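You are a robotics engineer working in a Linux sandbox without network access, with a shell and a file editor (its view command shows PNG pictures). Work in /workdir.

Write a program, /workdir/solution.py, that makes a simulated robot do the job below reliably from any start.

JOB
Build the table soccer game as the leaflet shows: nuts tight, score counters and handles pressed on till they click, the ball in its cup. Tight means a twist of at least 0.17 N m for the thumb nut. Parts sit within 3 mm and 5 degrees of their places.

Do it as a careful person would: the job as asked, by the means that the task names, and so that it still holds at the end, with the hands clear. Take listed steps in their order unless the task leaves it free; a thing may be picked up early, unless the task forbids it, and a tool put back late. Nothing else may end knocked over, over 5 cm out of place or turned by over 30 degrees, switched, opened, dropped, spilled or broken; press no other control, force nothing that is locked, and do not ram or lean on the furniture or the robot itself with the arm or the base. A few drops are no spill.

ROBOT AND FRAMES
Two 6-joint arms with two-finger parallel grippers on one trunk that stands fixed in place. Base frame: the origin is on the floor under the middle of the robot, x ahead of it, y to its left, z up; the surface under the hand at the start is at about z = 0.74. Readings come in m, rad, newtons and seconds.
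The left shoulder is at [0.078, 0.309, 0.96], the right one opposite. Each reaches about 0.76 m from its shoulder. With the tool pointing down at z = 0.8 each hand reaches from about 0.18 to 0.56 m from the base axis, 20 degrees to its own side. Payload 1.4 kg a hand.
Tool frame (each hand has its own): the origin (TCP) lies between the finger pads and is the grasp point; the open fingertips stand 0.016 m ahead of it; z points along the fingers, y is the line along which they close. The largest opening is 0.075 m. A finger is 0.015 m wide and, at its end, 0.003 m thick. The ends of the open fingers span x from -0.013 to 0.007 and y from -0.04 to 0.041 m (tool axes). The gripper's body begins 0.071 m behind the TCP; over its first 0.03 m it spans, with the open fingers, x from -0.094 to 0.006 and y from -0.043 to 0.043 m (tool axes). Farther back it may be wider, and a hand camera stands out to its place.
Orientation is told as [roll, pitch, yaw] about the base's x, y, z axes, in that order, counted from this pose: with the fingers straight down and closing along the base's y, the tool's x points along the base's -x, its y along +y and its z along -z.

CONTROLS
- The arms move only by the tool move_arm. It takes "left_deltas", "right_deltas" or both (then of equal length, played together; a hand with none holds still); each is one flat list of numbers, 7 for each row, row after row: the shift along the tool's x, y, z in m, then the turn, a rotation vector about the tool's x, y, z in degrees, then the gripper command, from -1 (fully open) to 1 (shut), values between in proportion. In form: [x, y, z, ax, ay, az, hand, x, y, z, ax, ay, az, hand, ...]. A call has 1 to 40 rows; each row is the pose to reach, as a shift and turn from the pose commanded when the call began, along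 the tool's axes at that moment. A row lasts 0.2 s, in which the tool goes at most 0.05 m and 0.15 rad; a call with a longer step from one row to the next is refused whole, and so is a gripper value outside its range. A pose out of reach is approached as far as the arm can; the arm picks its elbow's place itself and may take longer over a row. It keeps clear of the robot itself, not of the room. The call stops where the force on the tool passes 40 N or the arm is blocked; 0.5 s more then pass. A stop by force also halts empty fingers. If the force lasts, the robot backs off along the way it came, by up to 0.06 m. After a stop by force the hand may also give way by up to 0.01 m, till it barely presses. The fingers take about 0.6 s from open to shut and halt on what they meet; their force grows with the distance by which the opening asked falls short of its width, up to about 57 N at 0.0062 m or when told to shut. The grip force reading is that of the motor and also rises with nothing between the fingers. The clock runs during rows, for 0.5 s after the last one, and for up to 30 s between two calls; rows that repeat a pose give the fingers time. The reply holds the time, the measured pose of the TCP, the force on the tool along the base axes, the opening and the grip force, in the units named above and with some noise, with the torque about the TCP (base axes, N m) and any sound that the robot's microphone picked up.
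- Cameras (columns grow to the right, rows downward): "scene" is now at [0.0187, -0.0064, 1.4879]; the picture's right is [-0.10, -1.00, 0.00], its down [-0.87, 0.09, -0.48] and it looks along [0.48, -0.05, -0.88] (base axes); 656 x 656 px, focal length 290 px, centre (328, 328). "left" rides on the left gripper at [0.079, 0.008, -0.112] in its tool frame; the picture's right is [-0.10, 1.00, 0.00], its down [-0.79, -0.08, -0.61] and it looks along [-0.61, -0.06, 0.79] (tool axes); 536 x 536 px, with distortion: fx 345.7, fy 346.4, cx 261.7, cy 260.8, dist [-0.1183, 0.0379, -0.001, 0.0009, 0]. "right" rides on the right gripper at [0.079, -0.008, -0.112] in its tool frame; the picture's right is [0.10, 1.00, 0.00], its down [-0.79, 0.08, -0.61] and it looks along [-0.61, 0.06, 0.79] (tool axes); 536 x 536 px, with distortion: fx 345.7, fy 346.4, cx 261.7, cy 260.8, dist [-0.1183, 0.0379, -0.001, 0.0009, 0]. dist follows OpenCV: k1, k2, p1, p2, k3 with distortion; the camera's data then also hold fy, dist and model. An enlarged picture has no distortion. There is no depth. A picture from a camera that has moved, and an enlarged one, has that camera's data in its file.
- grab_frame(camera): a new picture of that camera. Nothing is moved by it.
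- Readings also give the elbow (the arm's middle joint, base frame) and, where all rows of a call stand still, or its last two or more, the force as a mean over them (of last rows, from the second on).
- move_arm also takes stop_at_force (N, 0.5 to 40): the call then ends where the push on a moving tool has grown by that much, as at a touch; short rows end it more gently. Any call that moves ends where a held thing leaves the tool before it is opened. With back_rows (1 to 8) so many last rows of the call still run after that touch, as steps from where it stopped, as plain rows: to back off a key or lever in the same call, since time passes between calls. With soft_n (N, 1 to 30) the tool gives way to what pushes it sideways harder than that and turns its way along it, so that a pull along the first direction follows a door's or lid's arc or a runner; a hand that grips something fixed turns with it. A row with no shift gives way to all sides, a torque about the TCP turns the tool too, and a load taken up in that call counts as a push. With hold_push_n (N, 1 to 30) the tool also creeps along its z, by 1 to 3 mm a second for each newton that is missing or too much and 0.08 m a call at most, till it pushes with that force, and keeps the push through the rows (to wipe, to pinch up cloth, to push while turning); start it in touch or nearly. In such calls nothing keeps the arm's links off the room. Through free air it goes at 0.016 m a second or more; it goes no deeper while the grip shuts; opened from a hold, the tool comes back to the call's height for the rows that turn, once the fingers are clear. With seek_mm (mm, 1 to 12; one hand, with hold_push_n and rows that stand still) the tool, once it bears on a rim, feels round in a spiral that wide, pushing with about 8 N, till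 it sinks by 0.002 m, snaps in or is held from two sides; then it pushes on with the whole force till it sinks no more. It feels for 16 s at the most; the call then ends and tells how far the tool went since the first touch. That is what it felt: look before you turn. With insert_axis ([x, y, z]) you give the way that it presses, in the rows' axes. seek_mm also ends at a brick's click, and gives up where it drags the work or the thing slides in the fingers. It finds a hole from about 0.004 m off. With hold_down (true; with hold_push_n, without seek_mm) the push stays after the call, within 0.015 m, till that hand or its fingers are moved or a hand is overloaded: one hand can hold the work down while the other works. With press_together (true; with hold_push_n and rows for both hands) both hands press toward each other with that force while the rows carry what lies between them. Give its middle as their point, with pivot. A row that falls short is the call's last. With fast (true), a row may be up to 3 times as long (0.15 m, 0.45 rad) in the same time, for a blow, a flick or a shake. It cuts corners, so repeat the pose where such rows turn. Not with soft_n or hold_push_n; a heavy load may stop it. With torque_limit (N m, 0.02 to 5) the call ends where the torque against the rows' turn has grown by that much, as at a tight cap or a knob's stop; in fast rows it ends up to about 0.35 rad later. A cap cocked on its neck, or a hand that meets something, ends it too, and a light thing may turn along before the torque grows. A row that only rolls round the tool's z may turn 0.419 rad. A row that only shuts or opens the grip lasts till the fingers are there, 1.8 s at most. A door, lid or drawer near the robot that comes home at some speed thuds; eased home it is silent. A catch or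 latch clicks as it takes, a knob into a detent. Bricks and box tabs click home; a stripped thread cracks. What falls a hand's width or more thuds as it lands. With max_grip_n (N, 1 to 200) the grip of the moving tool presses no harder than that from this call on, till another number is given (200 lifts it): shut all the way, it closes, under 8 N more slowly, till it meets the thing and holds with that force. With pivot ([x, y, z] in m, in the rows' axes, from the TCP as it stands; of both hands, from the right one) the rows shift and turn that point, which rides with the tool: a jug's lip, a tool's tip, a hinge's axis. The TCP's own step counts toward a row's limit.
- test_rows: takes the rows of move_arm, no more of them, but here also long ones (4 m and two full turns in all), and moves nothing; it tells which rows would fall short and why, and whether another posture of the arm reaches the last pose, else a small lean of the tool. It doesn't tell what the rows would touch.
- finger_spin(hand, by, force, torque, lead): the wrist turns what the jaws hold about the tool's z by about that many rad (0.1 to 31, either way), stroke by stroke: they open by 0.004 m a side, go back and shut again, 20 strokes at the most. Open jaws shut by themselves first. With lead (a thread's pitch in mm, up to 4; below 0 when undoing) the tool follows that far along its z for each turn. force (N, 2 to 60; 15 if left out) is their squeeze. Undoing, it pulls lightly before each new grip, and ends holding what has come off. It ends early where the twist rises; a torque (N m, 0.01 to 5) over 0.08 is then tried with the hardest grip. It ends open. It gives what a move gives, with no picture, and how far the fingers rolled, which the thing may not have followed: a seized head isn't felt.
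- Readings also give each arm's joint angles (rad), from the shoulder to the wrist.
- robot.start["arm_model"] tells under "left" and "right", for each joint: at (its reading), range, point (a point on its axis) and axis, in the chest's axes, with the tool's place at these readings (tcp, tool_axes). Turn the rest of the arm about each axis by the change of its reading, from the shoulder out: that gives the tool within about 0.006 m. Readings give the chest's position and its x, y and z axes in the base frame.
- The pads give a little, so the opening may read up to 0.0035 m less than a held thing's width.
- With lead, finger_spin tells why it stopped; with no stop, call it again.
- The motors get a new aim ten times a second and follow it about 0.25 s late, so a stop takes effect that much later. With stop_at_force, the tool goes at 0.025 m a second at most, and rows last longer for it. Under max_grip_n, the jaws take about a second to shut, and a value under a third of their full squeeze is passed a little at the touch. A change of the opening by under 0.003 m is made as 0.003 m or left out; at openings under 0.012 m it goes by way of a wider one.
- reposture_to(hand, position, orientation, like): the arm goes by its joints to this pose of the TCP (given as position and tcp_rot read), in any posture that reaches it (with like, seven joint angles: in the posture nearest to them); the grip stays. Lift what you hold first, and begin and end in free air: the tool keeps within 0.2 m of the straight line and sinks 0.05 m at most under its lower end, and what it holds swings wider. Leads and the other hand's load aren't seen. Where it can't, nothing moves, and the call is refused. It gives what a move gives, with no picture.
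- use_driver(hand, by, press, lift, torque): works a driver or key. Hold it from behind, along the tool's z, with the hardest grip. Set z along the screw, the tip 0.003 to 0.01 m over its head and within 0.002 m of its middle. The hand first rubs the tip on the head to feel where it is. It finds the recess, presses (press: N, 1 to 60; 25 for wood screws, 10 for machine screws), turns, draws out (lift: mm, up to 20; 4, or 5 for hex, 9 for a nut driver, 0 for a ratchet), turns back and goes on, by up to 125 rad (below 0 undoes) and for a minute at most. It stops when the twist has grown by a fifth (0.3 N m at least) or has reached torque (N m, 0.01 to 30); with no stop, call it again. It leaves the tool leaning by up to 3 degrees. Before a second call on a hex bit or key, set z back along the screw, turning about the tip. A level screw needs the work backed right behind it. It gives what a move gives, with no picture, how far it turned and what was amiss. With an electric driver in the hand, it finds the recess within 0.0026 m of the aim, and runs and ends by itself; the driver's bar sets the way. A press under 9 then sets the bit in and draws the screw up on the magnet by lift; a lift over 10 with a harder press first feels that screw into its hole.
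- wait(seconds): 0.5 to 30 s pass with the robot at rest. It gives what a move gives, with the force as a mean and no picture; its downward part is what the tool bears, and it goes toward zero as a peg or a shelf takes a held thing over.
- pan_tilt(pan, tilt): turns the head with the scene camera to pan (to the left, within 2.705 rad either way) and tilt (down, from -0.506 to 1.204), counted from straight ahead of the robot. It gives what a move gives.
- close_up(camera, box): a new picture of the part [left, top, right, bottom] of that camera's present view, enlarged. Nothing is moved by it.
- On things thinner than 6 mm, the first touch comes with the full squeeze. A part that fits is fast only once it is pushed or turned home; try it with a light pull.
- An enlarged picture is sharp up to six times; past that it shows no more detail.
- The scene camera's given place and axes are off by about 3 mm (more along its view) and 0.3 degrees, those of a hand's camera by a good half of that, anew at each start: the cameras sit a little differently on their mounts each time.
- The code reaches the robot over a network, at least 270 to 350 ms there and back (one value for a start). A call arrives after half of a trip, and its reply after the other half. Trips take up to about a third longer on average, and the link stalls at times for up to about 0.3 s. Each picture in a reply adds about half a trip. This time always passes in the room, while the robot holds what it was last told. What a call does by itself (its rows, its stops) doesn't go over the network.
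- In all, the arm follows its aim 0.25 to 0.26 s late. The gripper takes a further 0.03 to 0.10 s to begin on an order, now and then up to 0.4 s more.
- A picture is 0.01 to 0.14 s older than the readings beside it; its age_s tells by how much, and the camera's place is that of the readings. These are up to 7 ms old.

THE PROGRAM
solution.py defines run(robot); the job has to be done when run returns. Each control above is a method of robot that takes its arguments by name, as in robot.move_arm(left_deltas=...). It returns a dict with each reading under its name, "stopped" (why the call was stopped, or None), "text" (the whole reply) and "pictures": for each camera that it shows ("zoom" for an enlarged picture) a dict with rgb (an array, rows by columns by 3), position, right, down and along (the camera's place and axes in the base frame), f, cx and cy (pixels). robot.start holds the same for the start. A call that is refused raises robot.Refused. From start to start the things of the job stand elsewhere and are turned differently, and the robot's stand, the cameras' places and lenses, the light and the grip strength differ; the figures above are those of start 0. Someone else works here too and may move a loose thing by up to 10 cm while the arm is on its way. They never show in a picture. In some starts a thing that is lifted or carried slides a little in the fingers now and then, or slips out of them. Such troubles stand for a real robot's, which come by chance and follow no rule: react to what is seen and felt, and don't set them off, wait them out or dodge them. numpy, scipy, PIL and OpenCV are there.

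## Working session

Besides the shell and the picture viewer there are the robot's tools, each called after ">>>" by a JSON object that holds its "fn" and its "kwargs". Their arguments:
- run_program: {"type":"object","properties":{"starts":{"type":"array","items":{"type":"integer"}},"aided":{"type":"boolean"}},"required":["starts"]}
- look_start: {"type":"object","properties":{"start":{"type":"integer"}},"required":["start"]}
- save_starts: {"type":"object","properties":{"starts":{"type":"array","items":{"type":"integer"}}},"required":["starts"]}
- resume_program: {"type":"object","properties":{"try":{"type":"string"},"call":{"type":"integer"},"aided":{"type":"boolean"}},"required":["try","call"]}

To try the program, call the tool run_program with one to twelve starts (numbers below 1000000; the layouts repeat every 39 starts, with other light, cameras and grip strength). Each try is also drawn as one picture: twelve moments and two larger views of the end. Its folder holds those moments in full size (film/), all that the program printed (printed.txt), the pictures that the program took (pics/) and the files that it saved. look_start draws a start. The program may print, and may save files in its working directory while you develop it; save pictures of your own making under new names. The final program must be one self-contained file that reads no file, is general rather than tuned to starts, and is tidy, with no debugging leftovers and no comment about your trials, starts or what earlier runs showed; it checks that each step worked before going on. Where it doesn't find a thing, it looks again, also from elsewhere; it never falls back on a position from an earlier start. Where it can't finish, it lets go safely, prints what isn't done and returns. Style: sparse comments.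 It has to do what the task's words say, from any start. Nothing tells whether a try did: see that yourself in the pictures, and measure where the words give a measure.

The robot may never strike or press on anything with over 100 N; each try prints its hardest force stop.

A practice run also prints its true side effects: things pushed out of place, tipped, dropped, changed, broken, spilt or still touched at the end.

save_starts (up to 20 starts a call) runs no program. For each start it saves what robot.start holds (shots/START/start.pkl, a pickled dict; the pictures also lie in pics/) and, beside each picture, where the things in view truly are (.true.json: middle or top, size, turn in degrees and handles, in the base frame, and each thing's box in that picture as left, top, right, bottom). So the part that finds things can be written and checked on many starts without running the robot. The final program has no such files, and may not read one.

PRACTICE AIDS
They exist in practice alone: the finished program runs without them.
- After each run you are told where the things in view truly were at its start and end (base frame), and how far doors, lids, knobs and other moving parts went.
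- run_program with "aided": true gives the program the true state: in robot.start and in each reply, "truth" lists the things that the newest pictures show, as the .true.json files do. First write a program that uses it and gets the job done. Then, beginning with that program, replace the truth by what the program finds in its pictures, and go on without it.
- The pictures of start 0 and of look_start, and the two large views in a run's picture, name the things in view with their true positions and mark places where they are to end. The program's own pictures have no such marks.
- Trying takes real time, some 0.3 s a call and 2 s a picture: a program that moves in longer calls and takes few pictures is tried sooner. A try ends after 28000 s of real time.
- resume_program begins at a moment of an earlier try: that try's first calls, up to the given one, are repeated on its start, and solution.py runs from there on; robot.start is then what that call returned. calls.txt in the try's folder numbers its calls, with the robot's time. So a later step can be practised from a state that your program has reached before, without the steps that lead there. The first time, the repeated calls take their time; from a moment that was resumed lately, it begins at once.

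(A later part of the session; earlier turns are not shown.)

```bash
cd /workdir; cat src/e_arm.py src/f_calib.py
```

```text
# ---------------------------------------------------------------- moving an arm

STIFFNESS = np.array([80.0, 80.0, 80.0, 10.0, 10.0, 10.0])
FRICTION = rad([[0.28, 0.6, 0.55, 0.3, 0.3, 0.3], [-0.28, -0.9, -0.6, -0.4, -0.3, -0.3]])
SAG = rad([0, 0.05, 0.05, 0.38, 0.38, 0.38])
FLEX = 0.066
USUAL = np.r_[np.zeros(13), rad(-0.85), -0.002, -0.002]
RUN_UP = rad([0.7, 1.0, 1.0, 1.0, 1.0, 1.0])
OPEN = 0.075
TIGHT = 0.28
PAD = np.array([-0.005, 0, 0.012])
LIMB = Body([box(-45, 300, -50, 50, -50, 80)], step=100)


class Trouble(Exception):
    pass


def divided(aims, limit):
    """The arms' commands, with more put in wherever a row would be longer than the limit allows."""
    paths, counts = {arm: [arm.aim, *path] for arm, path in aims.items()}, 1
    for arm, path in paths.items():
        poses = [links(arm.side, q)[2] for q in path]
        steps = np.array([gap(a, b) for a, b in zip(poses, poses[1:])]).reshape(-1, 2, 3)
        counts = np.maximum(counts, np.ceil((norm(steps, axis=2) / limit).max(1)).astype(int))
    return {arm: [q for a, b, n in zip(path, path[1:], counts) for q in np.linspace(a, b, n + 1)[1:]] for arm, path in paths.items()}


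def drive(aims, **options):
    """Plays joint commands on one or both arms. False if the move was cut short."""
    aims = divided(aims, np.array([0.047, 0.14]) * (3 if options.get("fast") else 1))
    for i in range(0, len(next(iter(aims.values()))), 40):
        rows = {arm.side + "_deltas": arm.rows(path[i:i + 40]) for arm, path in aims.items()}
        robot = next(iter(aims)).robot
        try:
            reply = robot.move_arm(**rows, **options)
        except robot.Refused as refusal:
            raise Trouble(f"a move was refused: {refusal}")
        short = "out of reach" in reply["text"]
        for arm, path in aims.items():
            arm.read(reply)
            arm.aim = path[i:i + 40][-1]
            if reply["stopped"] or short:
                arm.aim, arm.exact = arm.q, False
        if reply["stopped"] or short:
            return False
    return True


def camera_pose(picture):
    u, _, v = np.linalg.svd(np.array([picture["right"], picture["down"], picture["along"]]).T)
    return frame(picture["position"], u @ v)


class Arm:
    """One arm. Poses are true ones; q holds joint readings, and aim the joint angles last commanded.

    errors: six joint offsets, the camera's shift and turn, the base's tilt and height, the wrist's offset.
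    """

    def __init__(self, robot, side):
        self.robot, self.side = robot, side
        self.errors = USUAL
        self.friction = FRICTION.copy()
        self.opening, self.shade, self.clicks = OPEN, WOOD, 0
        self.lens = robot.start["pictures"][side]
        self.read(robot.start)
        self.aim, self.exact = self.q, False
        self.mount = inv(links(side, self.q)[2]) @ camera_pose(self.lens)

    def read(self, reply):
        R = Rotation.from_euler("xyz", reply[self.side + "_tcp_rot"]).as_matrix() @ DOWN
        self.q = joints(self.side, frame(reply[self.side + "_position"], R))
        self.width = reply[self.side + "_grip_width"]
        self.reply = reply
        self.clicks += any(sound in str(reply.get("heard")) for sound in ("snap", "click"))

    def bend(self, q):
        return self.errors[:6] + SAG * weight_torques(*links(self.side, q))

    @property
    def footing(self):
        return frame(BASE[self.side] + Z * self.errors[14], turn([*self.errors[12:14], 0])) @ frame(-BASE[self.side])

    def pose_at(self, q):
        axes, _, T = links(self.side, q + self.bend(q))
        return self.footing @ shifted(T, axes[4] * self.errors[15])

    def reading_for(self, T):
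        T = inv(self.footing) @ T
        axes = links(self.side, joints(self.side, T))[0]
        q = joints(self.side, shifted(T, -axes[4] * self.errors[15]))
        return q - self.bend(q - self.errors[:6])

    def slack(self, T):
        """How far the nearest joint stays from its limit, in rad."""
        q = joints(self.side, inv(self.footing) @ T)
        straight = q[..., 2] - BEND - max(self.errors[2], 0)
        q = q - self.errors[:6]
        room = np.minimum(q - LOW, HIGH - q)
        room[..., 2] = np.minimum(0.4 * (straight - 0.4), HIGH[2] - q[..., 2])
        return room.min(-1)

    def spacing(self, T, opening=OPEN):
        """How far the hand stays from the arm's own mount, as the robot reckons it, up to 0.05 m."""
        opening, result = np.broadcast_to(opening, T.shape[:-2]), np.full(T.shape[:-2], 0.05)
        near = T[..., 0, 3] < 0.4
        if near.any():
            result[near] = spacing(self.side, joints(self.side, inv(self.footing) @ T[near]) - self.errors[:6], opening[near])
        return np.minimum(result, 0.05)

    def handy(self, T, slack, opening=OPEN):
        return (self.slack(T) > slack) & (self.spacing(T, opening) > 0.012)

    @property
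    def pose(self):
        return self.pose_at(self.q)

    @property
    def strained(self):
        """The pose while it presses: the links then give, too."""
        return self.pose_at(self.q - FLEX * (self.aim - self.q))

    @property
    def eye(self):
        return nudge(self.mount, self.errors[6:12])

    @property
    def hand(self):
        return hand_at(round(self.width / MM))

    def paced(self, path, pace=1.0):
        """Rows along a joint path that start and end gently."""
        path = [q for a, b in zip(path, path[1:]) for q in np.linspace(a, b, int(np.abs(b - a).max() / 0.2) + 1, False)] + [path[-1]]
        poses = [links(self.side, q)[2] for q in path]
        steps = np.array([gap(a, b) for a, b in zip(poses, poses[1:])])
        cost = np.max([norm(steps[:, :3], axis=1) / 0.04, norm(steps[:, 3:], axis=1) / 0.115,
                       np.abs(np.diff(path, axis=0)).max(1) / 0.16], 0)
        s = np.r_[0, np.cumsum(cost / pace + 1e-9)]
        for n in itertools.count(2):
            speed = np.minimum(1, np.minimum(np.arange(1, n + 1) * 0.45, (np.arange(n, 0, -1) - 0.55) * 0.4))
            if speed.sum() >= s[-1]:
                at = np.cumsum(speed) * s[-1] / speed.sum()
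                return list(np.array([np.interp(at, s, joint) for joint in np.transpose(path)]).T)

    def line(self, A, B, pace=1.0):
        step = np.r_[B[:3, 3] - A[:3, 3], rotvec(A[:3, :3].T @ B[:3, :3])]
        n = 2 + int(norm(step[:3]) / 0.02 + norm(step[3:]) / 0.1)
        return self.paced([self.reading_for(frame(A[:3, 3] + t * step[:3], A[:3, :3] @ turn(t * step[3:])))
                           for t in np.linspace(0, 1, n)], pace)

    def leading(self, path):
        """Commands that run ahead of a path by what friction holds each joint back."""
        last, ahead, aims = self.q, np.clip(self.aim - self.q, *self.friction[::-1] * 1.3), []
        for q in path:
            moving = np.abs(q - last) > rad(0.04)
            ahead = np.where(moving, np.where(q > last, *self.friction), ahead)
            last = np.where(moving, q, last)
            aims.append(last + ahead)
        return aims

    def rows(self, aims):
        start = links(self.side, self.aim)[2]
        steps = np.array([gap(start, links(self.side, q)[2]) for q in aims])
        grip = np.full(len(aims), np.clip(1 - 2 * self.opening / OPEN, -1, 1))
        return np.c_[steps[:, :3], np.degrees(steps[:, 3:]), grip].ravel().tolist()

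    def send(self, aims, **options):
        return drive({self: aims}, **options)

    def anchor(self):
        """Makes the commanded pose known again after a move that was cut short."""
        T = links(self.side, self.q)[2]
        try:
            reply = self.robot.reposture_to(
                hand=self.side, position=T[:3, 3].tolist(), like=self.reply[self.side + "_joint angles"],
                orientation=Rotation.from_matrix(T[:3, :3] @ DOWN).as_euler("xyz").tolist())
        except self.robot.Refused:
            return
        self.aim, self.exact = self.q, True
        self.read(reply)

    def effort(self, q, force):
        """How far the commands must lie beyond a posture for the fingertips to exert this force."""
        axes, at, T = links(self.side, q + self.bend(q))
        return np.sum(np.cross(put(T, PAD) - at, force) * axes, 1) / STIFFNESS

    def strength(self, T, way):
        """The hardest push along a way whose commands stay within what the arm accepts."""
        q = self.reading_for(T)
        start, effort = links(self.side, q)[2], self.effort(q, way)
        lag = gap(start, links(self.side, q + effort)[2])
        for force in min(0.096 / norm(lag[:3]), 0.38 / norm(lag[3:]), 40) * np.array([1, 0.85, 0.7, 0.5]):
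            aim = q + effort * force
            if min((aim - LOW).min(), (HIGH - aim).min(), aim[2] - BEND - 0.1) > 0.02 and spacing(self.side, aim[None], OPEN) > 0.01:
                return force
        return 0.0

    def follow(self, path, rest=1, free=True, **options):
        before = ([self.q] * 3 + path)[-4]
        aims = self.leading(path)
        done = self.send(aims + aims[-1:] * rest, **options)
        if done and free and rest:
            slid = path[-1] - before
            for way, sign in enumerate((1, -1)):
                seen = (sign * slid > rad(0.15)) & (sign * slid < rad(2.5))
                lag = FRICTION[way] + np.clip(self.aim - self.q - FRICTION[way], -rad(0.6), rad(0.6))
                self.friction[way] += 0.3 * seen * (lag - self.friction[way])
        return done

    def ramp(self, aim, rows=3, **options):
        """Shifts the commands evenly, in at least so many rows."""
        rows = max(rows, int(np.abs(aim - self.aim).max() / 0.04) + 1)
        return self.send(list(np.linspace(self.aim, aim, rows + 1)[1:]), **options)

    def relax(self):
        self.ramp(self.q, 2)

    def glide(self, T, pace=1.0, **options):
        return self.follow(self.line(self.pose, T, pace), **options)

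    def peck(self, T, way, depth=0.0, back=0.009):
        """Draws back and comes up to a pose along a line, and on by a depth. Every joint comes from the
        same side each time, so that friction repeats itself."""
        steps = np.r_[np.linspace(-back, -0.002, 6), np.arange(-0.0005, depth, 0.0015), depth]
        path = np.array([self.reading_for(shifted(T, way * s)) for s in steps])
        run = path[5] - path[0]
        extra = np.where(run < -rad(0.1), -1, 1) * np.maximum(RUN_UP - np.abs(run), 0)
        path -= np.outer(np.clip(1 - np.arange(len(path)) / 5, 0, 1) ** 1.3, extra)
        clear = self.pose
        clear = shifted(clear, way * min((T[:3, 3] - clear[:3, 3]) @ way - back, 0))
        lead_in = self.paced([self.q, self.reading_for(clear), path[0]], 0.3)
        return self.follow(lead_in + list(path), 2, free=False)

    def grip(self, opening, **options):
        self.opening = opening
        return self.send([self.aim], **options)

    def shut(self, **options):
        """Closes the fingers, and waits till they stand still."""
        self.opening = 0
        self.send([(self.aim + self.q) / 2], **options)
        for _ in range(4):
            before = self.width
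            self.send([self.aim])
            if before - self.width < MM:
                return

    def holding(self):
        self.shut()
        return self.width > 0.002

    def bear(self, path, force):
        """Commands that follow a path while the fingertips exert a force."""
        return [aim + self.effort(q, force) for aim, q in zip(self.leading(path), path)]

    def twist(self, path, push, lags):
        """Grips a nut, turns it along a path and lets go. Gives the twist that a firm try met, and whether the grip slipped.

        A nut that runs freely is turned on with a light grip, which gives way before the work would turn.
        """
        self.shut(max_grip_n=57)
        width, twist, held = self.width, 0.0, 0.02 < self.width < 0.028
        for at in range(2, 10 * held, 2):
            aims = self.bear(path[at - 1:at + 1], push)
            held = self.send(aims + aims[-1:] * 2) and self.width > width - 0.002
            lag = np.degrees(self.q - self.aim)[5]
            twist = held * rad(lag - min(np.median(lags), 1.2)) * STIFFNESS[5]
            log("    try", at, "lag %.2f twist %.2f width %.1f" % (lag, twist, self.width * 1000), self.reply[self.side + "_grasp_force"], self.reply[self.side + "_ft_torque"])
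            if held and twist < 0.1:
                lags.append(lag)
                self.send(self.bear(self.paced(path[at:], 1.6), push), fast=True, max_grip_n=18, torque_limit=0.4)
                log("    run lag %.2f width %.1f" % (np.degrees(self.q - self.aim)[5], self.width * 1000), self.reply[self.side + "_grasp_force"], self.reply[self.side + "_ft_torque"])
            if not 0.1 <= twist <= TIGHT:
                break
        self.relax()
        self.grip(0.042)
        if not self.exact:
            self.anchor()
        return twist, not held

    def lifted(self, T, rise):
        """This pose raised, and drawn in or pushed out as far as the arm's reach and its column demand."""
        T = shifted(T, Z * rise)
        for _ in range(25):
            q, outward = self.reading_for(T), unit((put(T, -HAND) - BASE[self.side]) * [1, 1, 0])
            if self.spacing(T, max(self.opening, self.width)) < 0.007:
                T = shifted(T, (outward + X) * 0.002)
            elif q[2] - BEND < 0.42 or q[3] > HIGH[3] - 0.02:
                T = shifted(T, outward * -0.004)
            else:
                break
        return T

    def shaft(self, low, high):
        """The postures on the way up from one pose to another."""
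        rises = np.arange(0.02, high[2, 3] - low[2, 3] - 0.01, 0.02)
        return [self.reading_for(T) for T in (low, *(self.lifted(low, rise) for rise in rises), high)]

    def bulk(self):
        """The bodies that make up this arm where it stands."""
        axes, at, T = links(self.side, self.q + self.bend(self.q))
        limbs = [frame(a, np.transpose([unit(b - a), axes[1], np.cross(unit(b - a), axes[1])]))
                 for a, b in (at[1:3], at[2:4])]
        return [(self.hand, T, 8 * MM)] + [(LIMB, L, 8 * MM) for L in limbs]

    def snap(self, points=None, margin=12):
        """An enlarged picture that takes in these points, or the whole view."""
        lens, size = self.lens, len(self.lens["rgb"])
        middle, half = np.full(2, size / 2), size / 2
        if points is not None:
            q = put(inv(self.pose @ self.eye), points)
            xy = np.clip(q[:, :2] / np.maximum(q[:, 2:], 0.01), -1, 1)
            r2 = np.sum(xy ** 2, 1, keepdims=True)
            uv = xy * (1 + lens["dist"][0] * r2 + lens["dist"][1] * r2 ** 2) * lens["f"] + [lens["cx"], lens["cy"]]
            low, high = np.clip(uv.min(0) - margin, 0, size), np.clip(uv.max(0) + margin, 0, size)
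            half = max((high - low).max() / 2, size / 10)
            middle = np.clip((low + high) / 2, half, size - half)
        box = np.clip(np.r_[middle - half, middle + half], 0, size).round().tolist()
        picture = self.robot.close_up(camera=self.side, box=box)["pictures"]["zoom"]
        self.q = joints(self.side, camera_pose(picture) @ inv(self.mount))
        return picture

    def viewpoints(self, target, distance, slants=(0, 15, 30, 45, 55), yaws=range(-180, 180, 15)):
        """Tool poses from which the camera sees a point clear of the fingers, the handiest first."""
        ray = np.array([-np.sin(rad(18)), 0, np.cos(rad(18))])
        R = np.array([turn(Z * rad(yaw)) @ turn(Y * rad(18 - slant)) @ DOWN for slant in slants for yaw in yaws])
        T = np.tile(np.eye(4), (len(R), 1, 1))
        T[:, :3, :3], T[:, :3, 3] = R, target - R @ (ray * distance + self.mount[:3, 3])
        cost = norm((joints(self.side, T) - self.q) * [1.5, 1, 1, 1, 1, 1], axis=1)
        cost += np.repeat(slants, len(yaws)) / 25
        T = T[np.argsort(cost)]
        return T[self.handy(T, 0.08)]


# ---------------------------------------------------------------- calibration

PRIOR = np.r_[rad([0.8, 0.9, 1.2, 2.8, 2.8, 2.8]), 0.0015, 0.0015, 0.003, rad([0.2, 0.2, 0.2, 0.35, 0.45]), 0.003, 0.002]
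ERRORS = len(PRIOR)
PLAY = rad([0.15, 0.08, 0.08, 0.12, 0.15, 0.15])


def sensitivity(arm, q, B):
    """How a pose B that is seen from this posture shifts and turns with each of the arm's errors."""
    axes, at, T = links(arm.side, q + arm.bend(q))
    R, eye = B[:3, :3], T @ arm.eye
    E = eye[:3, :3].T

    def turns(about, centres):
        return np.c_[np.cross(about, B[:3, 3] - centres) @ R, about @ R]

    def shifts(along):
        return np.c_[along @ R, np.zeros((len(along), 3))]

    return np.r_[turns(axes, at), shifts(E), turns(E, eye[:3, 3]), turns(np.array([X, Y]), at[0]), shifts([Z, axes[4]])].T


class Calibration:
    """Each arm's joint offsets and camera mount, solved with the places of things that stand flat."""

    def __init__(self, arms):
        self.arms, self.places, self.sightings = list(arms), [], []
        self.spread = np.diag(np.tile(PRIOR, 2) ** 2)

    def landmark(self, T):
        self.places.append(np.array([T[0, 3], T[1, 3], yaw_of(T)]))
        self.spread = np.pad(self.spread, (0, 3))
        return len(self.places) - 1

    def pose(self, mark):
        return flat(*self.places[mark])

    def linear(self, arm, q, B, mark):
        A = np.zeros((6, len(self.spread)))
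        k = ERRORS * self.arms.index(arm)
        A[:, k:k + ERRORS] = sensitivity(arm, q, B)
        if mark is not None:
            m = 2 * ERRORS + 3 * mark
            A[:3, m:m + 2], A[3:, m + 2] = -B[:2, :3].T, -B[2, :3]
        J = A[:, k:k + 6] * PLAY
        return A, J @ J.T + loose(0.15, 0.03)

    def doubt(self, view, B, mark=None):
        """The covariance of the pose at which a thing at B will appear in this view."""
        A, noise = self.linear(view.arm, view.q, B, mark)
        return 2 * (A @ self.spread @ A.T + noise)

    def add(self, view, found, mark):
        self.sightings.append(dict(arm=view.arm, q=view.q, seen=inv(view.pose) @ found.pose,
                                   spread=4 * found.spread, mark=mark))
        for _ in range(4):
            x = np.concatenate([arm.errors for arm in self.arms] + self.places)
            H = np.diag(np.r_[np.tile(PRIOR, 2) ** -2.0, np.full(3 * len(self.places), 1e-2)])
            b = H @ np.r_[np.tile(USUAL, 2) - x[:2 * ERRORS], np.zeros(3 * len(self.places))]
            for s in self.sightings:
                arm = s["arm"]
                if "A" not in s or np.abs(arm.errors - s["errors"]).max() > 0.004:
                    B = arm.pose_at(s["q"]) @ arm.eye @ s["seen"]
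                    A, noise = self.linear(arm, s["q"], B, s["mark"])
                    s.update(A=A, W=np.linalg.inv(noise + s["spread"]), x=x, errors=arm.errors, new="A" not in s,
                             miss=gap(self.pose(s["mark"]), B))
                A, n = s["A"], len(s["x"])
                miss = s["miss"] + A @ (x[:n] - s["x"])
                W = s["W"] / (1 if s.pop("new", False) else 1 + miss @ s["W"] @ miss / 25)
                H[:n, :n] += A.T @ W @ A
                b[:n] -= A.T @ W @ miss
            self.spread = np.linalg.inv(H)
            step = self.spread @ b
            x = x + step
            self.arms[0].errors, self.arms[1].errors, places = np.split(x, [ERRORS, 2 * ERRORS])
            self.places = list(places.reshape(-1, 3))
            if np.abs(step).max() < 2e-4:
                break
```

```bash
cd /workdir; cat src/g_find.py src/h_scene.py
```

```text
# ---------------------------------------------------------------- finding things by colour

class Chart:
    """The table from above: what some views agree on, apart from what known things cover in them.

    A base is a known thing that is searched like the table.
    """

    def __init__(self, views, known=(), base=None):
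        self.views, self.known, self.base = views, known, base
        covers = [other for other in known if base is None or other[0] is not base.body]
        self.free = [view.open & ~view.shadow(covers) for view in views]
        self.layers = {}

    def layer(self, tint=None, level=0.0):
        """How much of each cell has this colour at this height; with no colour, how much is bare."""
        if (tint, level) not in self.layers:
            total, seen = np.zeros((2, *GRID), np.float32)
            for view, free in zip(self.views, self.free):
                weight = view.sharpness(GROUND[::5, ::5] + [2 * CELL, 2 * CELL, 0])
                weight = cv2.resize(np.float32(weight), GRID[::-1])
                total += weight * view.from_above((tint(view.image) if tint else view.bare) * free, level)
                seen += weight * view.from_above(free, level)
            self.layers[tint, level] = total / (seen + 0.02)
        return self.layers[tint, level]

    def spot(self, kind, rests=None, least=0.4, count=6, floor=0.0):
        """Rough poses, the best first, at which a kind's colours show if it lies so high above the table."""
        found = []
        for rest in range(len(kind.rests)) if rests is None else rests:
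            plans = [self.layer(tint, level + floor) for tint, level, _ in kind.stencils(rest, 0.0)]
            at = np.argwhere(sum(plans) > 0.5)
            if len(at) < 12:
                continue
            low, high = np.maximum(at.min(0) - 20, 0), at.max(0) + 20
            plans = [plan[low[0]:high[0], low[1]:high[1]] for plan in plans]
            yaws = kind.headings(kind.rests[rest])
            scores = np.array([sum(cv2.filter2D(plan, -1, stencil, borderType=cv2.BORDER_CONSTANT)
                                   for plan, (*_, stencil) in zip(plans, kind.stencils(rest, yaw))) for yaw in yaws])
            best = scores.max(0)
            for i, j in np.argwhere((best > least) & (best == cv2.dilate(best, np.ones((13, 13))))):
                pose = flat(*CELLS[low[0] + i, low[1] + j], yaws[scores[:, i, j].argmax()], TABLE + floor) @ kind.rests[rest]
                found.append((best[i, j], pose))
        return sorted(found, key=lambda f: -f[0])[:count]

    def clearest(self, kind, T, count=3):
        P = put(T, kind.body.p[::7])
        worth = []
        for view, free in zip(self.views, self.free):
            u, v = np.int32(np.clip(view.pixels(P), -1, view.size)).T + 1
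            worth.append(np.mean(np.pad(free, 1)[v, u] * view.sharpness(P)))
        return [i for i in np.argsort(worth)[::-1][:count] if worth[i] > 0.15 * max(worth)]

    def examine(self, kind, T, perched):
        """The fitted pose, and from 0 to 1 how well edges and colour bear it out."""
        chosen = self.clearest(kind, T)
        spread = kind.spread(T, 4, 6, *(7, 6) * perched)
        found = fit([self.views[i] for i in chosen], kind.body, T, spread, self.known, kind.tint, 0.4 * (kind is GOAL))
        if kind is GOAL:
            return found, max((self.views[i].likeness(kind, found.pose, self.known)[0] for i in chosen), default=0)
        both = either = 1e-6
        for i in chosen:
            view = self.views[i]
            near = view.shadow([(kind.body, found.pose, 5 * MM)]) & self.free[i]
            own, tinted = view.shadow([(kind.paint, found.pose, 0)])[near], kind.patches[0][0](view.image[near])
            both, either = both + own @ tinted, either + np.maximum(own, tinted).sum()
        return found, both / either


def find_landmark(view, kind, others=()):
    """The case or the full rack, in a picture whose camera may be some degrees off."""
    best = Fit(None)
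    for _, T in Chart([view]).spot(kind, least=0.2, count=3):
        sight = T[:3, :3].T @ (T[:3, 3] - view.pose[:3, 3])
        spread = loose(4, 3.5)
        spread[:3, :3] += np.outer(sight, sight) * 0.04 ** 2
        found = fit([view], kind.body, T, spread, others, rounds=2)
        found = fit([view], kind.body, found.pose, spread / 2, others)
        best = max(best, found, key=lambda f: f.score * (f.count > 100))
        if best.score > 0.65:
            break
    return best


# ---------------------------------------------------------------- the scene

CRUISE = 0.11
PARK = {"left": frame((0.28, 0.42, 0.97), DOWN), "right": frame((0.28, -0.42, 0.97), DOWN)}
REACH = np.minimum(*(norm(CELLS - base[:2], axis=2) for base in BASE.values()))
CRAMPED = CELLS[..., 0] < 0.2
BLOCK = Body([box(-150, 150, -95, 95, -1, 58)], step=100)


def cells(P):
    return tuple(np.moveaxis(np.clip(np.rint((P[..., :2] - CORNER) / CELL).astype(int), 0, np.array(GRID) - 1), -1, 0))


def footprint(bodies):
    mask = np.zeros(GRID, np.uint8)
    for body, T, *_ in bodies:
        cv2.fillConvexPoly(mask, cv2.convexHull(np.int32((put(T, body.corners)[:, 1::-1] - CORNER[::-1]) / CELL + 0.5)), 1)
    return mask > 0


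def distance_from(mask):
    return cv2.distanceTransform(np.uint8(~mask), cv2.DIST_L2, 5) * CELL


class Thing:
    """A body whose pose is kept relative to what carries it: a hand, another thing or nothing."""

    def __init__(self, kind, pose, base=None):
        self.kind, self.body = kind, kind.body
        self.move(pose, base)
        self.gripped = self.rested = None
        self.faced, self.fast, self.stuck, self.doubts = kind not in (GOAL, HANDLE), False, False, 0

    def move(self, pose, base=None):
        self.base, self.local = base, pose if base is None else inv(base.pose) @ pose

    @property
    def pose(self):
        return self.local if self.base is None else self.base.pose @ self.local

    def buried(self):
        """Whether its pose cannot be true, as it would lie within what carries it."""
        return self.base is not None and self.base.body.distance(put(self.local, self.body.p)).min() < -0.004

    def box(self, margin=0.0):
        return put(self.pose, list(itertools.product(*zip(self.body.low - margin, self.body.high + margin))))


class Room:
    """What a hand or a part could run into, and the hand poses at which something went amiss."""

    def __init__(self, things, heights, misses):
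        self.things, self.heights, self.misses = [(t.body, inv(t.pose), t.box(0.02)) for t in things], heights, misses
        self.points = np.concatenate([put(t.pose, t.body.p) for t in things])

    def missed(self, W):
        return sum(norm(W[:3, 3] - M[:3, 3]) < 0.025 and norm(W[:3, :3] - M[:3, :3]) < 0.4 for M in self.misses)

    def around(self, body, T):
        """The clearance of a body, up to 0.02 m, from all but the table."""
        P = put(T, np.r_[body.p, body.corners])
        tall = self.heights[cells(P)]
        least = np.min(P[:, 2] - TABLE - tall, initial=0.02, where=tall > 0)
        for other, back, bounds in self.things:
            near = P[np.all((P > bounds.min(0)) & (P < bounds.max(0)), 1)]
            if len(near):
                least = min(least, other.distance(put(back, near)).min())
        near = put(inv(T), self.points[self.points[:, 2] > P[:, 2].min() - 0.01])
        near = near[np.all((near > body.low - 0.02) & (near < body.high + 0.02), 1)]
        return min(least, body.distance(near).min()) if len(near) else least

    def over(self, body, T):
        """The clearance of a body that is lifted from here."""
        return min(self.around(body, shifted(T, Z * rise)) for rise in (0.02, 0.04, 0.06))


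class Scene:
    """What is known of the table, and the ways to move over it and learn more."""

    def __init__(self, robot):
        self.arms = self.left, self.right = Arm(robot, "left"), Arm(robot, "right")
        self.calibration = Calibration(self.arms)
        self.things, self.album, self.misses, self.ghosts = [], [], [], []
        self.table = CELLS[..., 0] > 0.15
        self.heights = np.float32((CELLS[..., 0] > 0.7) | (CELLS[..., 1] > 0.52)) * 0.22

    def other(self, arm):
        return self.right if arm is self.left else self.left

    def bodies(self, *but):
        return [(thing.body, thing.pose, 2 * MM) for thing in self.things if thing not in but]

    def room(self, *but):
        return Room([thing for thing in self.things if thing not in but], self.heights, self.misses)

    def look(self, arm, points=None):
        picture = arm.snap(points)
        screens = [(hand_at(round(arm.width / MM), False), arm.pose, 2 * MM), *self.other(arm).bulk()]
        view = View(picture, arm.pose @ arm.eye, screens, self.bodies(), self.table, arm.shade)
        view.arm, view.q, arm.shade = arm, arm.q, view.shade
        return view

    def headroom(self, T, points, skyline=None):
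        """How far these points of the tool stay above a skyline, or above the cruising height and all that is tall."""
        P = put(T, points)
        least = np.maximum(CRUISE, self.heights[cells(P)] + 0.02) if skyline is None else skyline[cells(P)]
        return (P[:, 2] - TABLE - least).min()

    def skyline(self, load):
        """The heights at which a load is carried: clear of all things, yet low, so that a slip does little harm."""
        slopes = [thing.box()[:, 2].max() - TABLE - np.maximum(distance_from(footprint([(thing.body, thing.pose)])) - 0.02, 0)
                  for thing in self.things if thing is not load]
        return np.max([self.heights + 0.008, *slopes], 0) + 0.022

    def load(self, arm):
        """What a hand should be holding, if anything."""
        return next((thing for thing in self.things if thing.base is arm), None)

    def travel(self, arm, T, rest=2, alone=True):
        """Up, across and down to a pose; if alone, with the other arm out of the way."""
        def raised(T):
            for _ in range(2):
                T = arm.lifted(T, max(extra - self.headroom(T, points, skyline), 0))
            return T

        if alone:
            self.park(self.other(arm))
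        load, points, skyline, pace = self.load(arm), np.r_[arm.hand.corners, arm.hand.p[::3]], None, 1.0
        if load:
            points, skyline = np.r_[points, put(load.local, load.body.p[::3])], self.skyline(load)
            pace = 0.35 if load.kind is BALL else 0.75
        for extra in (0, 0.04):
            if not arm.exact:
                arm.glide(raised(arm.pose))
                arm.anchor()
            A, A2, B2 = arm.pose, raised(arm.pose), raised(T)
            poses = np.array([raised(arm.pose_at(q)) for q in np.linspace(*map(arm.reading_for, (A2, B2)), 18)])
            heights = poses[:, 2, 3]
            dips = np.minimum(np.maximum.accumulate(heights), np.maximum.accumulate(heights[::-1])[::-1]) - heights
            path = arm.paced([arm.reading_for(arm.lifted(*lift)) for lift in zip(poses, dips)], pace)
            if norm(gap(A, A2)) > 0.003:
                path = arm.paced(arm.shaft(A, A2), pace) + path
            if norm(gap(T, B2)) > 0.003:
                path += arm.paced(arm.shaft(T, B2)[::-1], pace)
            if arm.follow(path, rest=rest):
                return
            if load and not arm.holding():
                raise Trouble(f"the {load.kind.name} was dropped")
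        raise Trouble("a move was cut short")

    def visit(self, arm, T):
        """Takes an empty hand toward a viewpoint, and looks from where it has got to."""
        arm.opening = OPEN
        with contextlib.suppress(Trouble):
            self.travel(arm, T)
        return self.look(arm)

    def park(self, arm):
        if norm(gap(arm.pose, PARK[arm.side])[:3]) > 0.05:
            self.travel(arm, PARK[arm.side], 0, False)

    def nearest(self, point):
        return sorted(self.arms, key=lambda arm: norm(BASE[arm.side] - point) + 0.2 * norm(arm.pose[:3, 3] - point))

    def overlook(self, point, distance, count=1, arms=None, slants=(0, 15, 30, 45, 55)):
        """Takes an empty hand to look at a point, from so many sides."""
        views = []
        for farther, arm in itertools.product((1, 1.4, 2), arms or self.nearest(point)):
            for T in arm.viewpoints(point, distance * farther, slants):
                apart = all(norm((T @ arm.eye - view.pose)[:3, 3]) > 0.4 * distance for view in views)
                if len(views) < count and apart and self.headroom(T, hand_at(75).corners) > -0.015:
                    views.append(self.visit(arm, T))
            if views:
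                return views
        raise Trouble("a place cannot be looked at")

    # ------------------------------------------------------------ the first survey

    def discover(self, arm, kind, places):
        """Looks for a landmark from here, and then over each of these places."""
        for place in [None, *places]:
            view = self.overlook(np.array([*place, TABLE]), 0.36, 1, [arm], (15, 30))[0] if place else self.look(arm)
            self.album.append(view)
            found = find_landmark(view, kind)
            if found.score > 0.6 and found.count > 250:
                thing = Thing(kind, found.pose)
                thing.mark = self.calibration.landmark(found.pose)
                self.things.append(thing)
                self.sighted(view, found, thing)
                return thing
        raise Trouble(f"the {kind.name} was not found")

    def sighted(self, view, found, landmark):
        self.calibration.add(view, found, landmark.mark)
        for thing in self.things:
            thing.move(self.calibration.pose(thing.mark))
        for view in self.album:
            view.pose = view.arm.pose_at(view.q) @ view.arm.eye

    def calibrate(self, arm, count):
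        """Looks at the landmarks from the postures that tell most about the arm's errors."""
        calibration, done = self.calibration, []
        for _ in range(count):
            offers = []
            for thing, (distance, x) in itertools.product(self.things, ((0.25, -0.08), (0.3, 0.04), (0.38, 0), (0.45, 0))):
                for T in arm.viewpoints(thing.pose[:3, 3] + [x, 0, 0.03], distance, (0, 20, 40, 55), range(-180, 180, 30)):
                    q = arm.reading_for(T)
                    if self.headroom(T, arm.hand.corners) > 0.03 and all(np.abs(q - p).max() > 0.35 for p in done):
                        A, noise = calibration.linear(arm, q, thing.pose, thing.mark)
                        news = np.linalg.solve(noise + loose(0.3, 0.1), A @ calibration.spread @ A.T)
                        offers.append((np.linalg.slogdet(np.eye(6) + news)[1] - 0.6 * np.abs(q - arm.q).max(), T, thing))
            if not offers:
                return
            _, T, thing = max(offers, key=lambda offer: offer[0])
            done.append(arm.reading_for(T))
            view = self.visit(arm, T)
            self.album.append(view)
            found = fit([view], thing.body, thing.pose, calibration.doubt(view, thing.pose, thing.mark))
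            if found.score < 0.62:
                found = max(found, find_landmark(view, thing.kind), key=lambda f: f.score)
            if found.score > 0.6 and found.count > 150:
                self.sighted(view, found, thing)

    def sweep(self, arm, wanted, most, before=(), distance=0.31):
        """Yields views that between them cover the wanted cells, as far as this arm can see them."""
        def covered(eye):
            q = put(inv(eye), P)
            far, (x, y) = norm(q, axis=1), q[:, :2].T / np.abs(q[:, 2])
            shown = (q[:, 2] > 0) & (np.abs(x) < 0.7) & (y > -0.72) & (y < -0.08) & (far < 0.47) & (eye[2, 3] - TABLE > 0.62 * far)
            q = put(back, P[shown])
            shown[shown] = BLOCK.inside(q) | ~BLOCK.hides(q, put(back, eye[:3, 3]), 0)
            return shown

        P, back = GROUND[::8, ::8][wanted[::8, ::8]], inv(self.case.pose)
        enough = min(12, 0.15 * len(P))
        for view in before:
            P = P[~covered(view.pose)]
        targets = np.unique(np.round(P / 0.1), axis=0) * [0.1, 0.1, 0] + Z * TABLE
        T = np.array([T for p in targets for T in arm.viewpoints(p, distance, (5, 25, 40), range(-180, 180, 45))
                      if self.headroom(T, arm.hand.corners) > 0.01])
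        covers = np.array([covered(t @ arm.eye) for t in T])
        for _ in range(most if len(T) else 0):
            best = np.argmax(covers.sum(1) / (1.5 + np.abs(joints(arm.side, T) - arm.q).max(1)))
            if covers[best].sum() <= enough:
                return
            covers = covers[:, ~covers[best]]
            yield self.visit(arm, T[best])

    def survey(self):
        wanted = self.table & (REACH < 0.76) & (np.abs(CELLS[..., 1]) < 0.62)
        self.park(self.left)
        self.case = self.discover(self.right, CASE, [(0.45, -0.15), (0.45, -0.35), (0.45, 0)])
        self.calibrate(self.right, 7)
        self.album += self.sweep(self.right, wanted & (CELLS[..., 1] < 0), 8, self.album)
        self.park(self.right)
        rack = self.discover(self.left, FULL_RACK, [(0.42, 0.42), (0.58, 0.42), (0.45, 0.2)])
        self.calibrate(self.left, 9)
        self.album += self.sweep(self.left, wanted, 8, self.album)
        self.rack = Thing(RACK, rack.pose)
        self.things = [self.case, self.rack]
        self.things += [Thing(kind, rack.pose @ frame(np.array([x, 0, 45]) * MM), self.rack) for kind, x in zip(RODS, RACKED)]
        chart = Chart(self.album, self.bodies())
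        self.map_table(chart)
        self.collect(chart)
        self.map_heights(chart)

    def map_table(self, chart):
        """Finds the table's near right corner: the right angle that takes in the most bare wood and the least else."""
        gain = np.where(footprint(self.bodies()), 0, chart.layer() - 0.4)[:240, :420]
        best = -np.inf
        for yaw in rad(np.arange(-10, 10, 0.25)):
            turned = np.int32((CELLS @ turn(Z * yaw)[:2, :2] - CORNER) / CELL + 100.5)
            sums = np.zeros(np.add(GRID, 200))
            np.add.at(sums, tuple(turned[:240, :420].reshape(-1, 2).T), gain.ravel())
            sums = sums[::-1, ::-1].cumsum(0).cumsum(1)[::-1, ::-1]
            if sums.max() > best:
                best, self.table = sums.max(), np.all(turned >= np.unravel_index(sums.argmax(), sums.shape), 2)

    def map_heights(self, chart):
        """Carves the space over unexplained cells wherever a view looked through it at the bare table."""
        x, y = np.moveaxis(CELLS, -1, 0)
        margins = (x > 0.64) & (y > -0.45) | (x > 0.28) & (y > self.rack.pose[1, 3])
        solid = margins & (chart.layer() < 0.4) & (distance_from(footprint(self.bodies())) > 0.03)
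        through = [cv2.erode(np.uint8(view.bare & free), np.ones((5, 5))) for view, free in zip(chart.views, chart.free)]
        heights = np.zeros(GRID, np.float32)
        for level in np.arange(0.02, 0.25, 0.02):
            for view, mask in zip(chart.views, through):
                if view.pose[2, 3] > TABLE + level + 0.03:
                    ahead = (GROUND + Z * level - view.pose[:3, 3]) @ view.pose[:3, 2] > 0.03
                    solid &= ~(ahead & (view.from_above(mask, level) > 0.9))
            heights[cv2.morphologyEx(np.uint8(solid), cv2.MORPH_OPEN, np.ones((5, 5))) > 0] = level + 0.02
        self.heights = cv2.dilate(heights, np.ones((7, 7)))

    def candidates(self, chart, kind, count, barred, rests=None, floors=(0.0,)):
        """Things of a kind that a chart may show, each with its worth from 0 to 1."""
        offers, base = [], chart.base
        allowed = (distance_from(footprint([(base.body, base.pose)]) if base else self.table) < 0.01) & ~barred
        for floor in floors:
            spots = [spot for spot in chart.spot(kind, rests, 0.15 if kind is GOAL else 0.4, 200, floor) if allowed[cells(spot[1][:3, 3])]]
            spots = spots[:count * (1 + (kind is GOAL))]
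            if kind is GOAL and rests is None:
                spots += [(likeness, frame(T[:3, 3], HALF["z"] @ T[:3, :3])) for likeness, T in spots if abs(T[2, 0]) > 0.7]
            for likeness, T in spots:
                found, overlap = chart.examine(kind, T, base is not None and floor > 0.02)
                thing = Thing(kind, found.pose if base else kind.settled(found.pose), base)
                if found.score > (0.45 if base else 0.3) and overlap > 0.43 and not thing.buried():
                    offers.append(((0.6 if kind is GOAL else likeness) * found.score * overlap, thing))
        return offers

    def collect(self, chart):
        """Adds the loose things that the first survey shows."""
        offers = [offer for kind, count in LOOSE.items() for offer in self.candidates(chart, kind, count + 14, REACH > 0.78, [0])]
        added = []
        for worth, thing in sorted(offers, key=lambda offer: -offer[0]):
            own = footprint([(thing.body, thing.pose)])
            shared = (own & footprint([(t.body, t.pose) for t in added])).sum() / own.sum()
            if worth > 0.12 and shared < 0.25 and sum(t.kind is thing.kind for t in added) < LOOSE[thing.kind]:
                added.append(thing)
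                log("found", thing.kind.name, thing.pose[:2, 3] * 1000, round(np.degrees(yaw_of(thing.pose))), round(worth, 2))
        self.things += added
```

```bash
cd /workdir; cat src/i_plan.py
```

```text
# ---------------------------------------------------------------- choosing grips and stopovers

class Hop:
    """One carry: the hand, its pose on the thing, the openings at either end, and where the thing goes.

    stop counts among the stopovers and is negative at the end of the way; cost is that of the whole way.
    """

    def __init__(self, arm, grasp, width, openings, pose, stop, cost):
        self.arm, self.grasp, self.width, self.openings = arm, grasp, width, openings
        self.pose, self.stop, self.cost = pose, stop, cost


def tilt_of(T):
    return np.degrees(np.arccos(np.clip(-T[..., 2, 2], -1, 1)))


def efforts(arms, kind, poses):
    """For each pose of a thing, and each arm and grip in turn: how awkward that is, or inf."""
    costs = np.full((len(poses), len(arms), len(kind.grasps)), np.inf, np.float32)
    lowest = np.array([put(G, hand_at(round(width / MM) + 6).corners) for G, width in zip(kind.grasps, kind.widths)])
    attitudes, group = np.unique(np.round(poses[:, 2], 4) + 0.0, axis=0, return_inverse=True)
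    for k, up in enumerate(attitudes):
        askew = np.abs(kind.grasps[:, :3, 1] @ up[:3])
        usable = np.flatnonzero((askew < 0.3) & ((lowest @ up[:3]).min(1) + up[3] > TABLE + 1.2 * MM))
        rows = np.flatnonzero(group.ravel() == k)
        for part in np.array_split(rows, 1 + len(rows) * len(usable) // 30000):
            W = poses[part, None] @ kind.grasps[usable]
            for a, arm in enumerate(arms):
                slack = arm.slack(W)
                cost = kind.costs[usable] + 40 * askew[usable] ** 2 + (tilt_of(W) / 35) ** 2 + 1.2 * np.exp(-np.maximum(slack, 0) / 0.07)
                reached, spare = slack > 0.035, np.zeros(slack.shape)
                openings = np.broadcast_to(np.minimum(kind.widths[usable] + 0.016, OPEN), slack.shape)[reached]
                spare[reached] = np.minimum(*(arm.spacing(frame(Z * rise) @ W[reached], openings) for rise in (0, 0.03)))
                costs[part[:, None], a, usable] = np.where(spare > 0.002, cost + 10 * np.exp(-np.abs(spare) / 0.005), np.inf)
    return costs.reshape(len(poses), -1)


def widest(room, W, width):
    """The opening with which the hand fits round a thing here, and what the lack of space and earlier misses cost."""
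    for margin, cost in ((16, 0), (10, 0.4), (6, 1)):
        opening = min(round(width / MM) + margin, 75)
        clear = room.around(hand_at(opening), W)
        if clear > 1.5 * MM and room.over(hand_at(opening), W) > 1.5 * MM:
            return opening * MM, cost + 0.5 * (clear < 4 * MM) + 1.2 * room.missed(W)
    return None, np.inf


def route(arms, room, thing, ends, stops=None, there=None):
    """The first carry on the easiest way to one of the ends, or None.

    ends: poses and their costs. stops: poses to set it down in on the way, those it then lies in, and their costs.
    Costs are given for each pose, or for each pose and grip. there: the room at the ends, if it differs.
    """
    kind, count = thing.kind, len(ends[0])
    stops = stops or (np.zeros((0, 4, 4)), np.zeros((0, 4, 4)), np.zeros(0))
    start = thing.pose if thing.base else kind.settled(thing.pose)
    if not thing.base and kind is not CASE and room.over(kind.body, start) < min(room.around(kind.body, start) - 2 * MM, MM):
        return None
    places = np.r_[[start], stops[1]], np.r_[ends[0], stops[0]]
    take, give = costs = [efforts(arms, kind, poses) for poses in places]
    give.T[:, :count] += np.transpose(ends[1])
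    give.T[:, count:] += np.transpose(stops[2])
    finals, openings = places[1][:count, None] @ kind.grasps, {}
    for _ in range(1000):
        value = np.r_[np.zeros(count), np.full(len(stops[2]), np.inf)].astype(np.float32)
        for _ in range(5 if len(stops[2]) else 1):
            onward = give + value[:, None]
            total = take + onward.min(0) + 2
            value[count:] = total[1:].min(1)
        if np.isinf(total[0].min()):
            return None
        chain, at = [], 0
        while not chain or at > 0:
            grip = total[at].argmin()
            to = onward[:, grip].argmin()
            chain += [(0, at, grip), (1, to, grip)]
            at = to - count + 1
        worse = 0
        for key in chain:
            if key not in openings:
                side, node, grip = key
                g = grip % len(kind.grasps)
                W = places[side][node] @ kind.grasps[g]
                opening, extra = widest(side and there or room, W, kind.widths[g])
                alike = np.argwhere(np.abs(finals - W).max((2, 3)) < 1e-6) if side and node < count else [(node, g)]
                for (n, g), a in itertools.product(alike, range(len(arms))):
                    openings[side, n, a * len(kind.grasps) + g] = opening
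                    costs[side][n, a * len(kind.grasps) + g] += extra
                worse += extra
        if not worse:
            _, to, grip = chain[1]
            a, g = divmod(grip, len(kind.grasps))
            log("route", kind.name, len(chain) // 2, "hops", round(float(total[0].min()), 1), arms[a].side, len(openings), "checks", places[1][to][:2, 3] * 1000,
                "tilts", tilt_of(start @ kind.grasps[g]).round(), tilt_of(places[1][to] @ kind.grasps[g]).round())
            return Hop(arms[a], kind.grasps[g], kind.widths[g], [openings[key] for key in chain[:2]], places[1][to], to - count, total[0].min())


def free_spots(kind, taken):
    """Ways to set a thing down clear of the taken cells: as placed, as it then lies, and how cramped."""
    space, rng = distance_from(taken), np.random.default_rng(0)
    P = GROUND[48:190:6, 70:440:6].reshape(-1, 3)
    P = P[space[cells(P)] > 0.015]
    outline = kind.body.p[::max(len(kind.body.p) // 60, 1)]
    placed = np.array([flat(0, 0, rad(yaw), 0) @ poise for yaw in range(0, 360, 15) for poise in kind.poises])
    lying = np.array([shifted(kind.settled(T), -Z * TABLE) for T in placed])
    way, at = rng.integers(len(placed), size=20000), rng.integers(len(P), size=20000)
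    clear = space[cells(np.array([put(T, outline) for T in lying])[way] + P[at, None])].min(1)
    best = np.argsort(-np.minimum(clear, 0.04) - 0.025 * rng.random(len(clear)))[:200000 // len(kind.grasps)]
    best = best[clear[best] > 0.012]
    placed, lying = placed[way[best]], lying[way[best]]
    placed[:, :3, 3] += P[at[best]]
    lying[:, :3, 3] += P[at[best]]
    return placed, lying, np.maximum(0.04 - clear[best], 0) * 40 + 3 * norm(placed[:, 2, :3] - lying[:, 2, :3], axis=1)


def touching(point, way, attitudes):
    """The poses, with these attitudes, in which the tip of the shut fingers meets a face that looks against the way."""
    corners = box(-12, 2, -3, 3, 16, 16)[0] * MM @ np.transpose(attitudes, (0, 2, 1))
    depths = corners @ way
    deepest = depths.max(1, keepdims=True)
    weights = np.exp((depths - deepest) / 0.002)
    contact = np.sum(corners * weights[..., None], 1) / weights.sum(1, keepdims=True)
    poses = np.tile(np.eye(4), (len(attitudes), 1, 1))
    poses[:, :3, :3], poses[:, :3, 3] = attitudes, point - contact - way * (deepest - contact @ way[:, None])
    return poses


def leaning(toward, swings, tilts):
    """Attitudes of the tool that point down and toward a level direction, at every roll."""
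    return [turn(Z * swing) @ turn(np.cross(toward, Z) * tilt) @ turn(Z * roll) @ DOWN
            for tilt in rad(tilts) for swing in rad(swings) for roll in rad(range(0, 360, 15))]


def underside(poses, body):
    return (poses[..., 2, :3] @ body.corners.T).min(-1) + poses[..., 2, 3] - TABLE


def poke(arm, room, point, way):
    """The pose in which shut fingers can push hardest on a face that looks against the way, and how hard."""
    hand = hand_at(0)
    if abs(way[2]) > 0.5:
        attitudes = leaning(X, range(0, 360, 60), (1, 8, 15))
    else:
        attitudes = leaning(way, (-25, -12, 0, 12, 25), (42, 50, 58, 66, 75))
    poses = touching(point, way, attitudes)
    poses = poses[arm.handy(poses, 0.08) & (underside(poses, hand) > 0.02)]
    for force, T in sorted(((arm.strength(T, way), T) for T in poses), key=lambda offer: -offer[0] - 5 * (offer[1][:3, 2] @ way)):
        back = shifted(T, -0.02 * way)
        if arm.slack(back) > 0.05 and min(room.around(hand, shifted(T, -0.004 * way)), room.around(hand, back)) > 0.0025:
            return T, force
    return None, 0.0


def stroke(arms, room, centre):
    """The arm that can turn a nut farthest clockwise in one grip, and its poses about the nut's middle."""
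    best = 1, None, None
    for arm, tilt in itertools.product(arms, (0, -7, 7, -14, 14, 21, 28, 33)):
        grasp = grasps((0, 0, 0), Y, 24.6, 1.5, tilts=[tilt])[0][0]
        poses = np.array([frame(R=turn(-Z * a)) @ grasp for a in rad(range(0, 360, 6))])
        W = frame(centre) @ poses
        fine = arm.handy(W, 0.06) & arm.handy(frame(Z * 0.015) @ W, 0.02)
        if rad(6 * fine.sum() - 2 * abs(tilt)) > best[0]:
            fine[fine] = [room.around(hand_at(42), T) > 0.002 for T in W[fine]]
            order = np.roll(np.arange(len(fine)), -fine.argmin())
            for run in np.split(order, np.flatnonzero(~fine[order])):
                best = max(best, (rad(6 * len(run) - 2 * abs(tilt)), arm, poses[run[1:]]), key=lambda offer: offer[0])
    return best[1:]


def tow(arms, room, thing, fixed, taken):
    """A way to drag a thing under shut fingers to where it is easier to grip: the arm, its pose and the shift.

    The thing keeps off the fixed cells, and if it can off the taken ones. A handle would roll out from under
    the fingers, so across its length it is pushed from behind.
    """
    kind, T, hand = thing.kind, thing.kind.settled(thing.pose), hand_at(0)
    shifts = np.array([turn(Z * a)[:, 0] * far for a in rad(range(0, 360, 12)) for far in np.arange(0.03, 0.22, 0.02)])
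    ends = np.array([shifted(T, d) for d in shifts])
    swept = cells(put(T, kind.body.p[::max(len(kind.body.p) // 80, 1)]) + np.linspace(0.15, 1, 12)[:, None, None, None] * shifts[:, None])
    clear = distance_from(taken)[swept].min(2)
    beyond = np.maximum(REACH[cells(ends[:, :3, 3])] - 0.52, 0)
    costs = np.minimum(efforts(arms, kind, ends).min(1), 5 if REACH[cells(T[:3, 3])] > 0.5 else 100) + 15 * beyond + 6 * norm(shifts, axis=1)
    costs += 50 * np.maximum(0.03 * min(1 + thing.doubts, 3) - clear[-1], 0) + 6 * np.mean(clear < 0.004, 0) + 100 * fixed[swept].any((0, 2))
    long, corners = T[:3, kind.body.high.argmax()] * kind.body.high.max() * [1, 1, 0], put(T, kind.body.corners)
    along = unit(shifts) @ unit(long)
    across = (unit(shifts) - np.outer(along, unit(long))) * (kind is HANDLE)
    costs += 8 * np.abs(along) * norm(across, axis=1) + sum(2 * (norm((ends - M)[:, :2, 3], axis=1) < 0.025) for M in room.misses)
    middle = corners[corners[:, 2] > corners[:, 2].max() - 0.0005].mean(0)
    offers = []
    for arm, share in itertools.product(arms, (0, -0.4, 0.4, -0.8, 0.8) if norm(long) > 0.025 else (0,)):
        point = middle + long * share
        toward = -X if point[0] < 0.22 else unit((point - BASE[arm.side]) * [1, 1, 0])
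        poses = touching(point + 0.002 * toward, -Z, leaning(toward, (-30, -15, 0, 15, 30), range(15, 68, 6)))
        poses = poses[underside(poses, hand) > middle[2] - TABLE - 0.003]
        for W in poses[arm.handy(poses, 0.03, 0) & arm.handy(frame((0.018, 0, 0.03)) @ poses, -1, 0)]:
            offers.append((1.5 * abs(share) + tilt_of(W) / 40 + 0.03 / arm.slack(W) + room.missed(W), arm, W))
    offers = (offer for offer in sorted(offers, key=lambda offer: offer[0]) if room.around(hand, offer[2]) > 0.004 < room.over(hand, offer[2]))
    best = 50, None
    for extra, arm, W in itertools.islice(offers, 60):
        for i in np.argsort(costs)[:40]:
            start = shifted(W, -0.011 * across[i])
            end = shifted(start, shifts[i])
            if costs[i] + extra < best[0] and arm.handy(start, 0.02, 0) and arm.handy(end, 0.05, 0) and all(
                    room.around(hand, shifted(start, shifts[i] * t)) > 0.003 for t in (1, 0.75, 0.5, 0.25, 0)) and room.over(hand, end) > 0.003:
                best = costs[i] + extra, (arm, start, shifts[i])
    return best[1]
```

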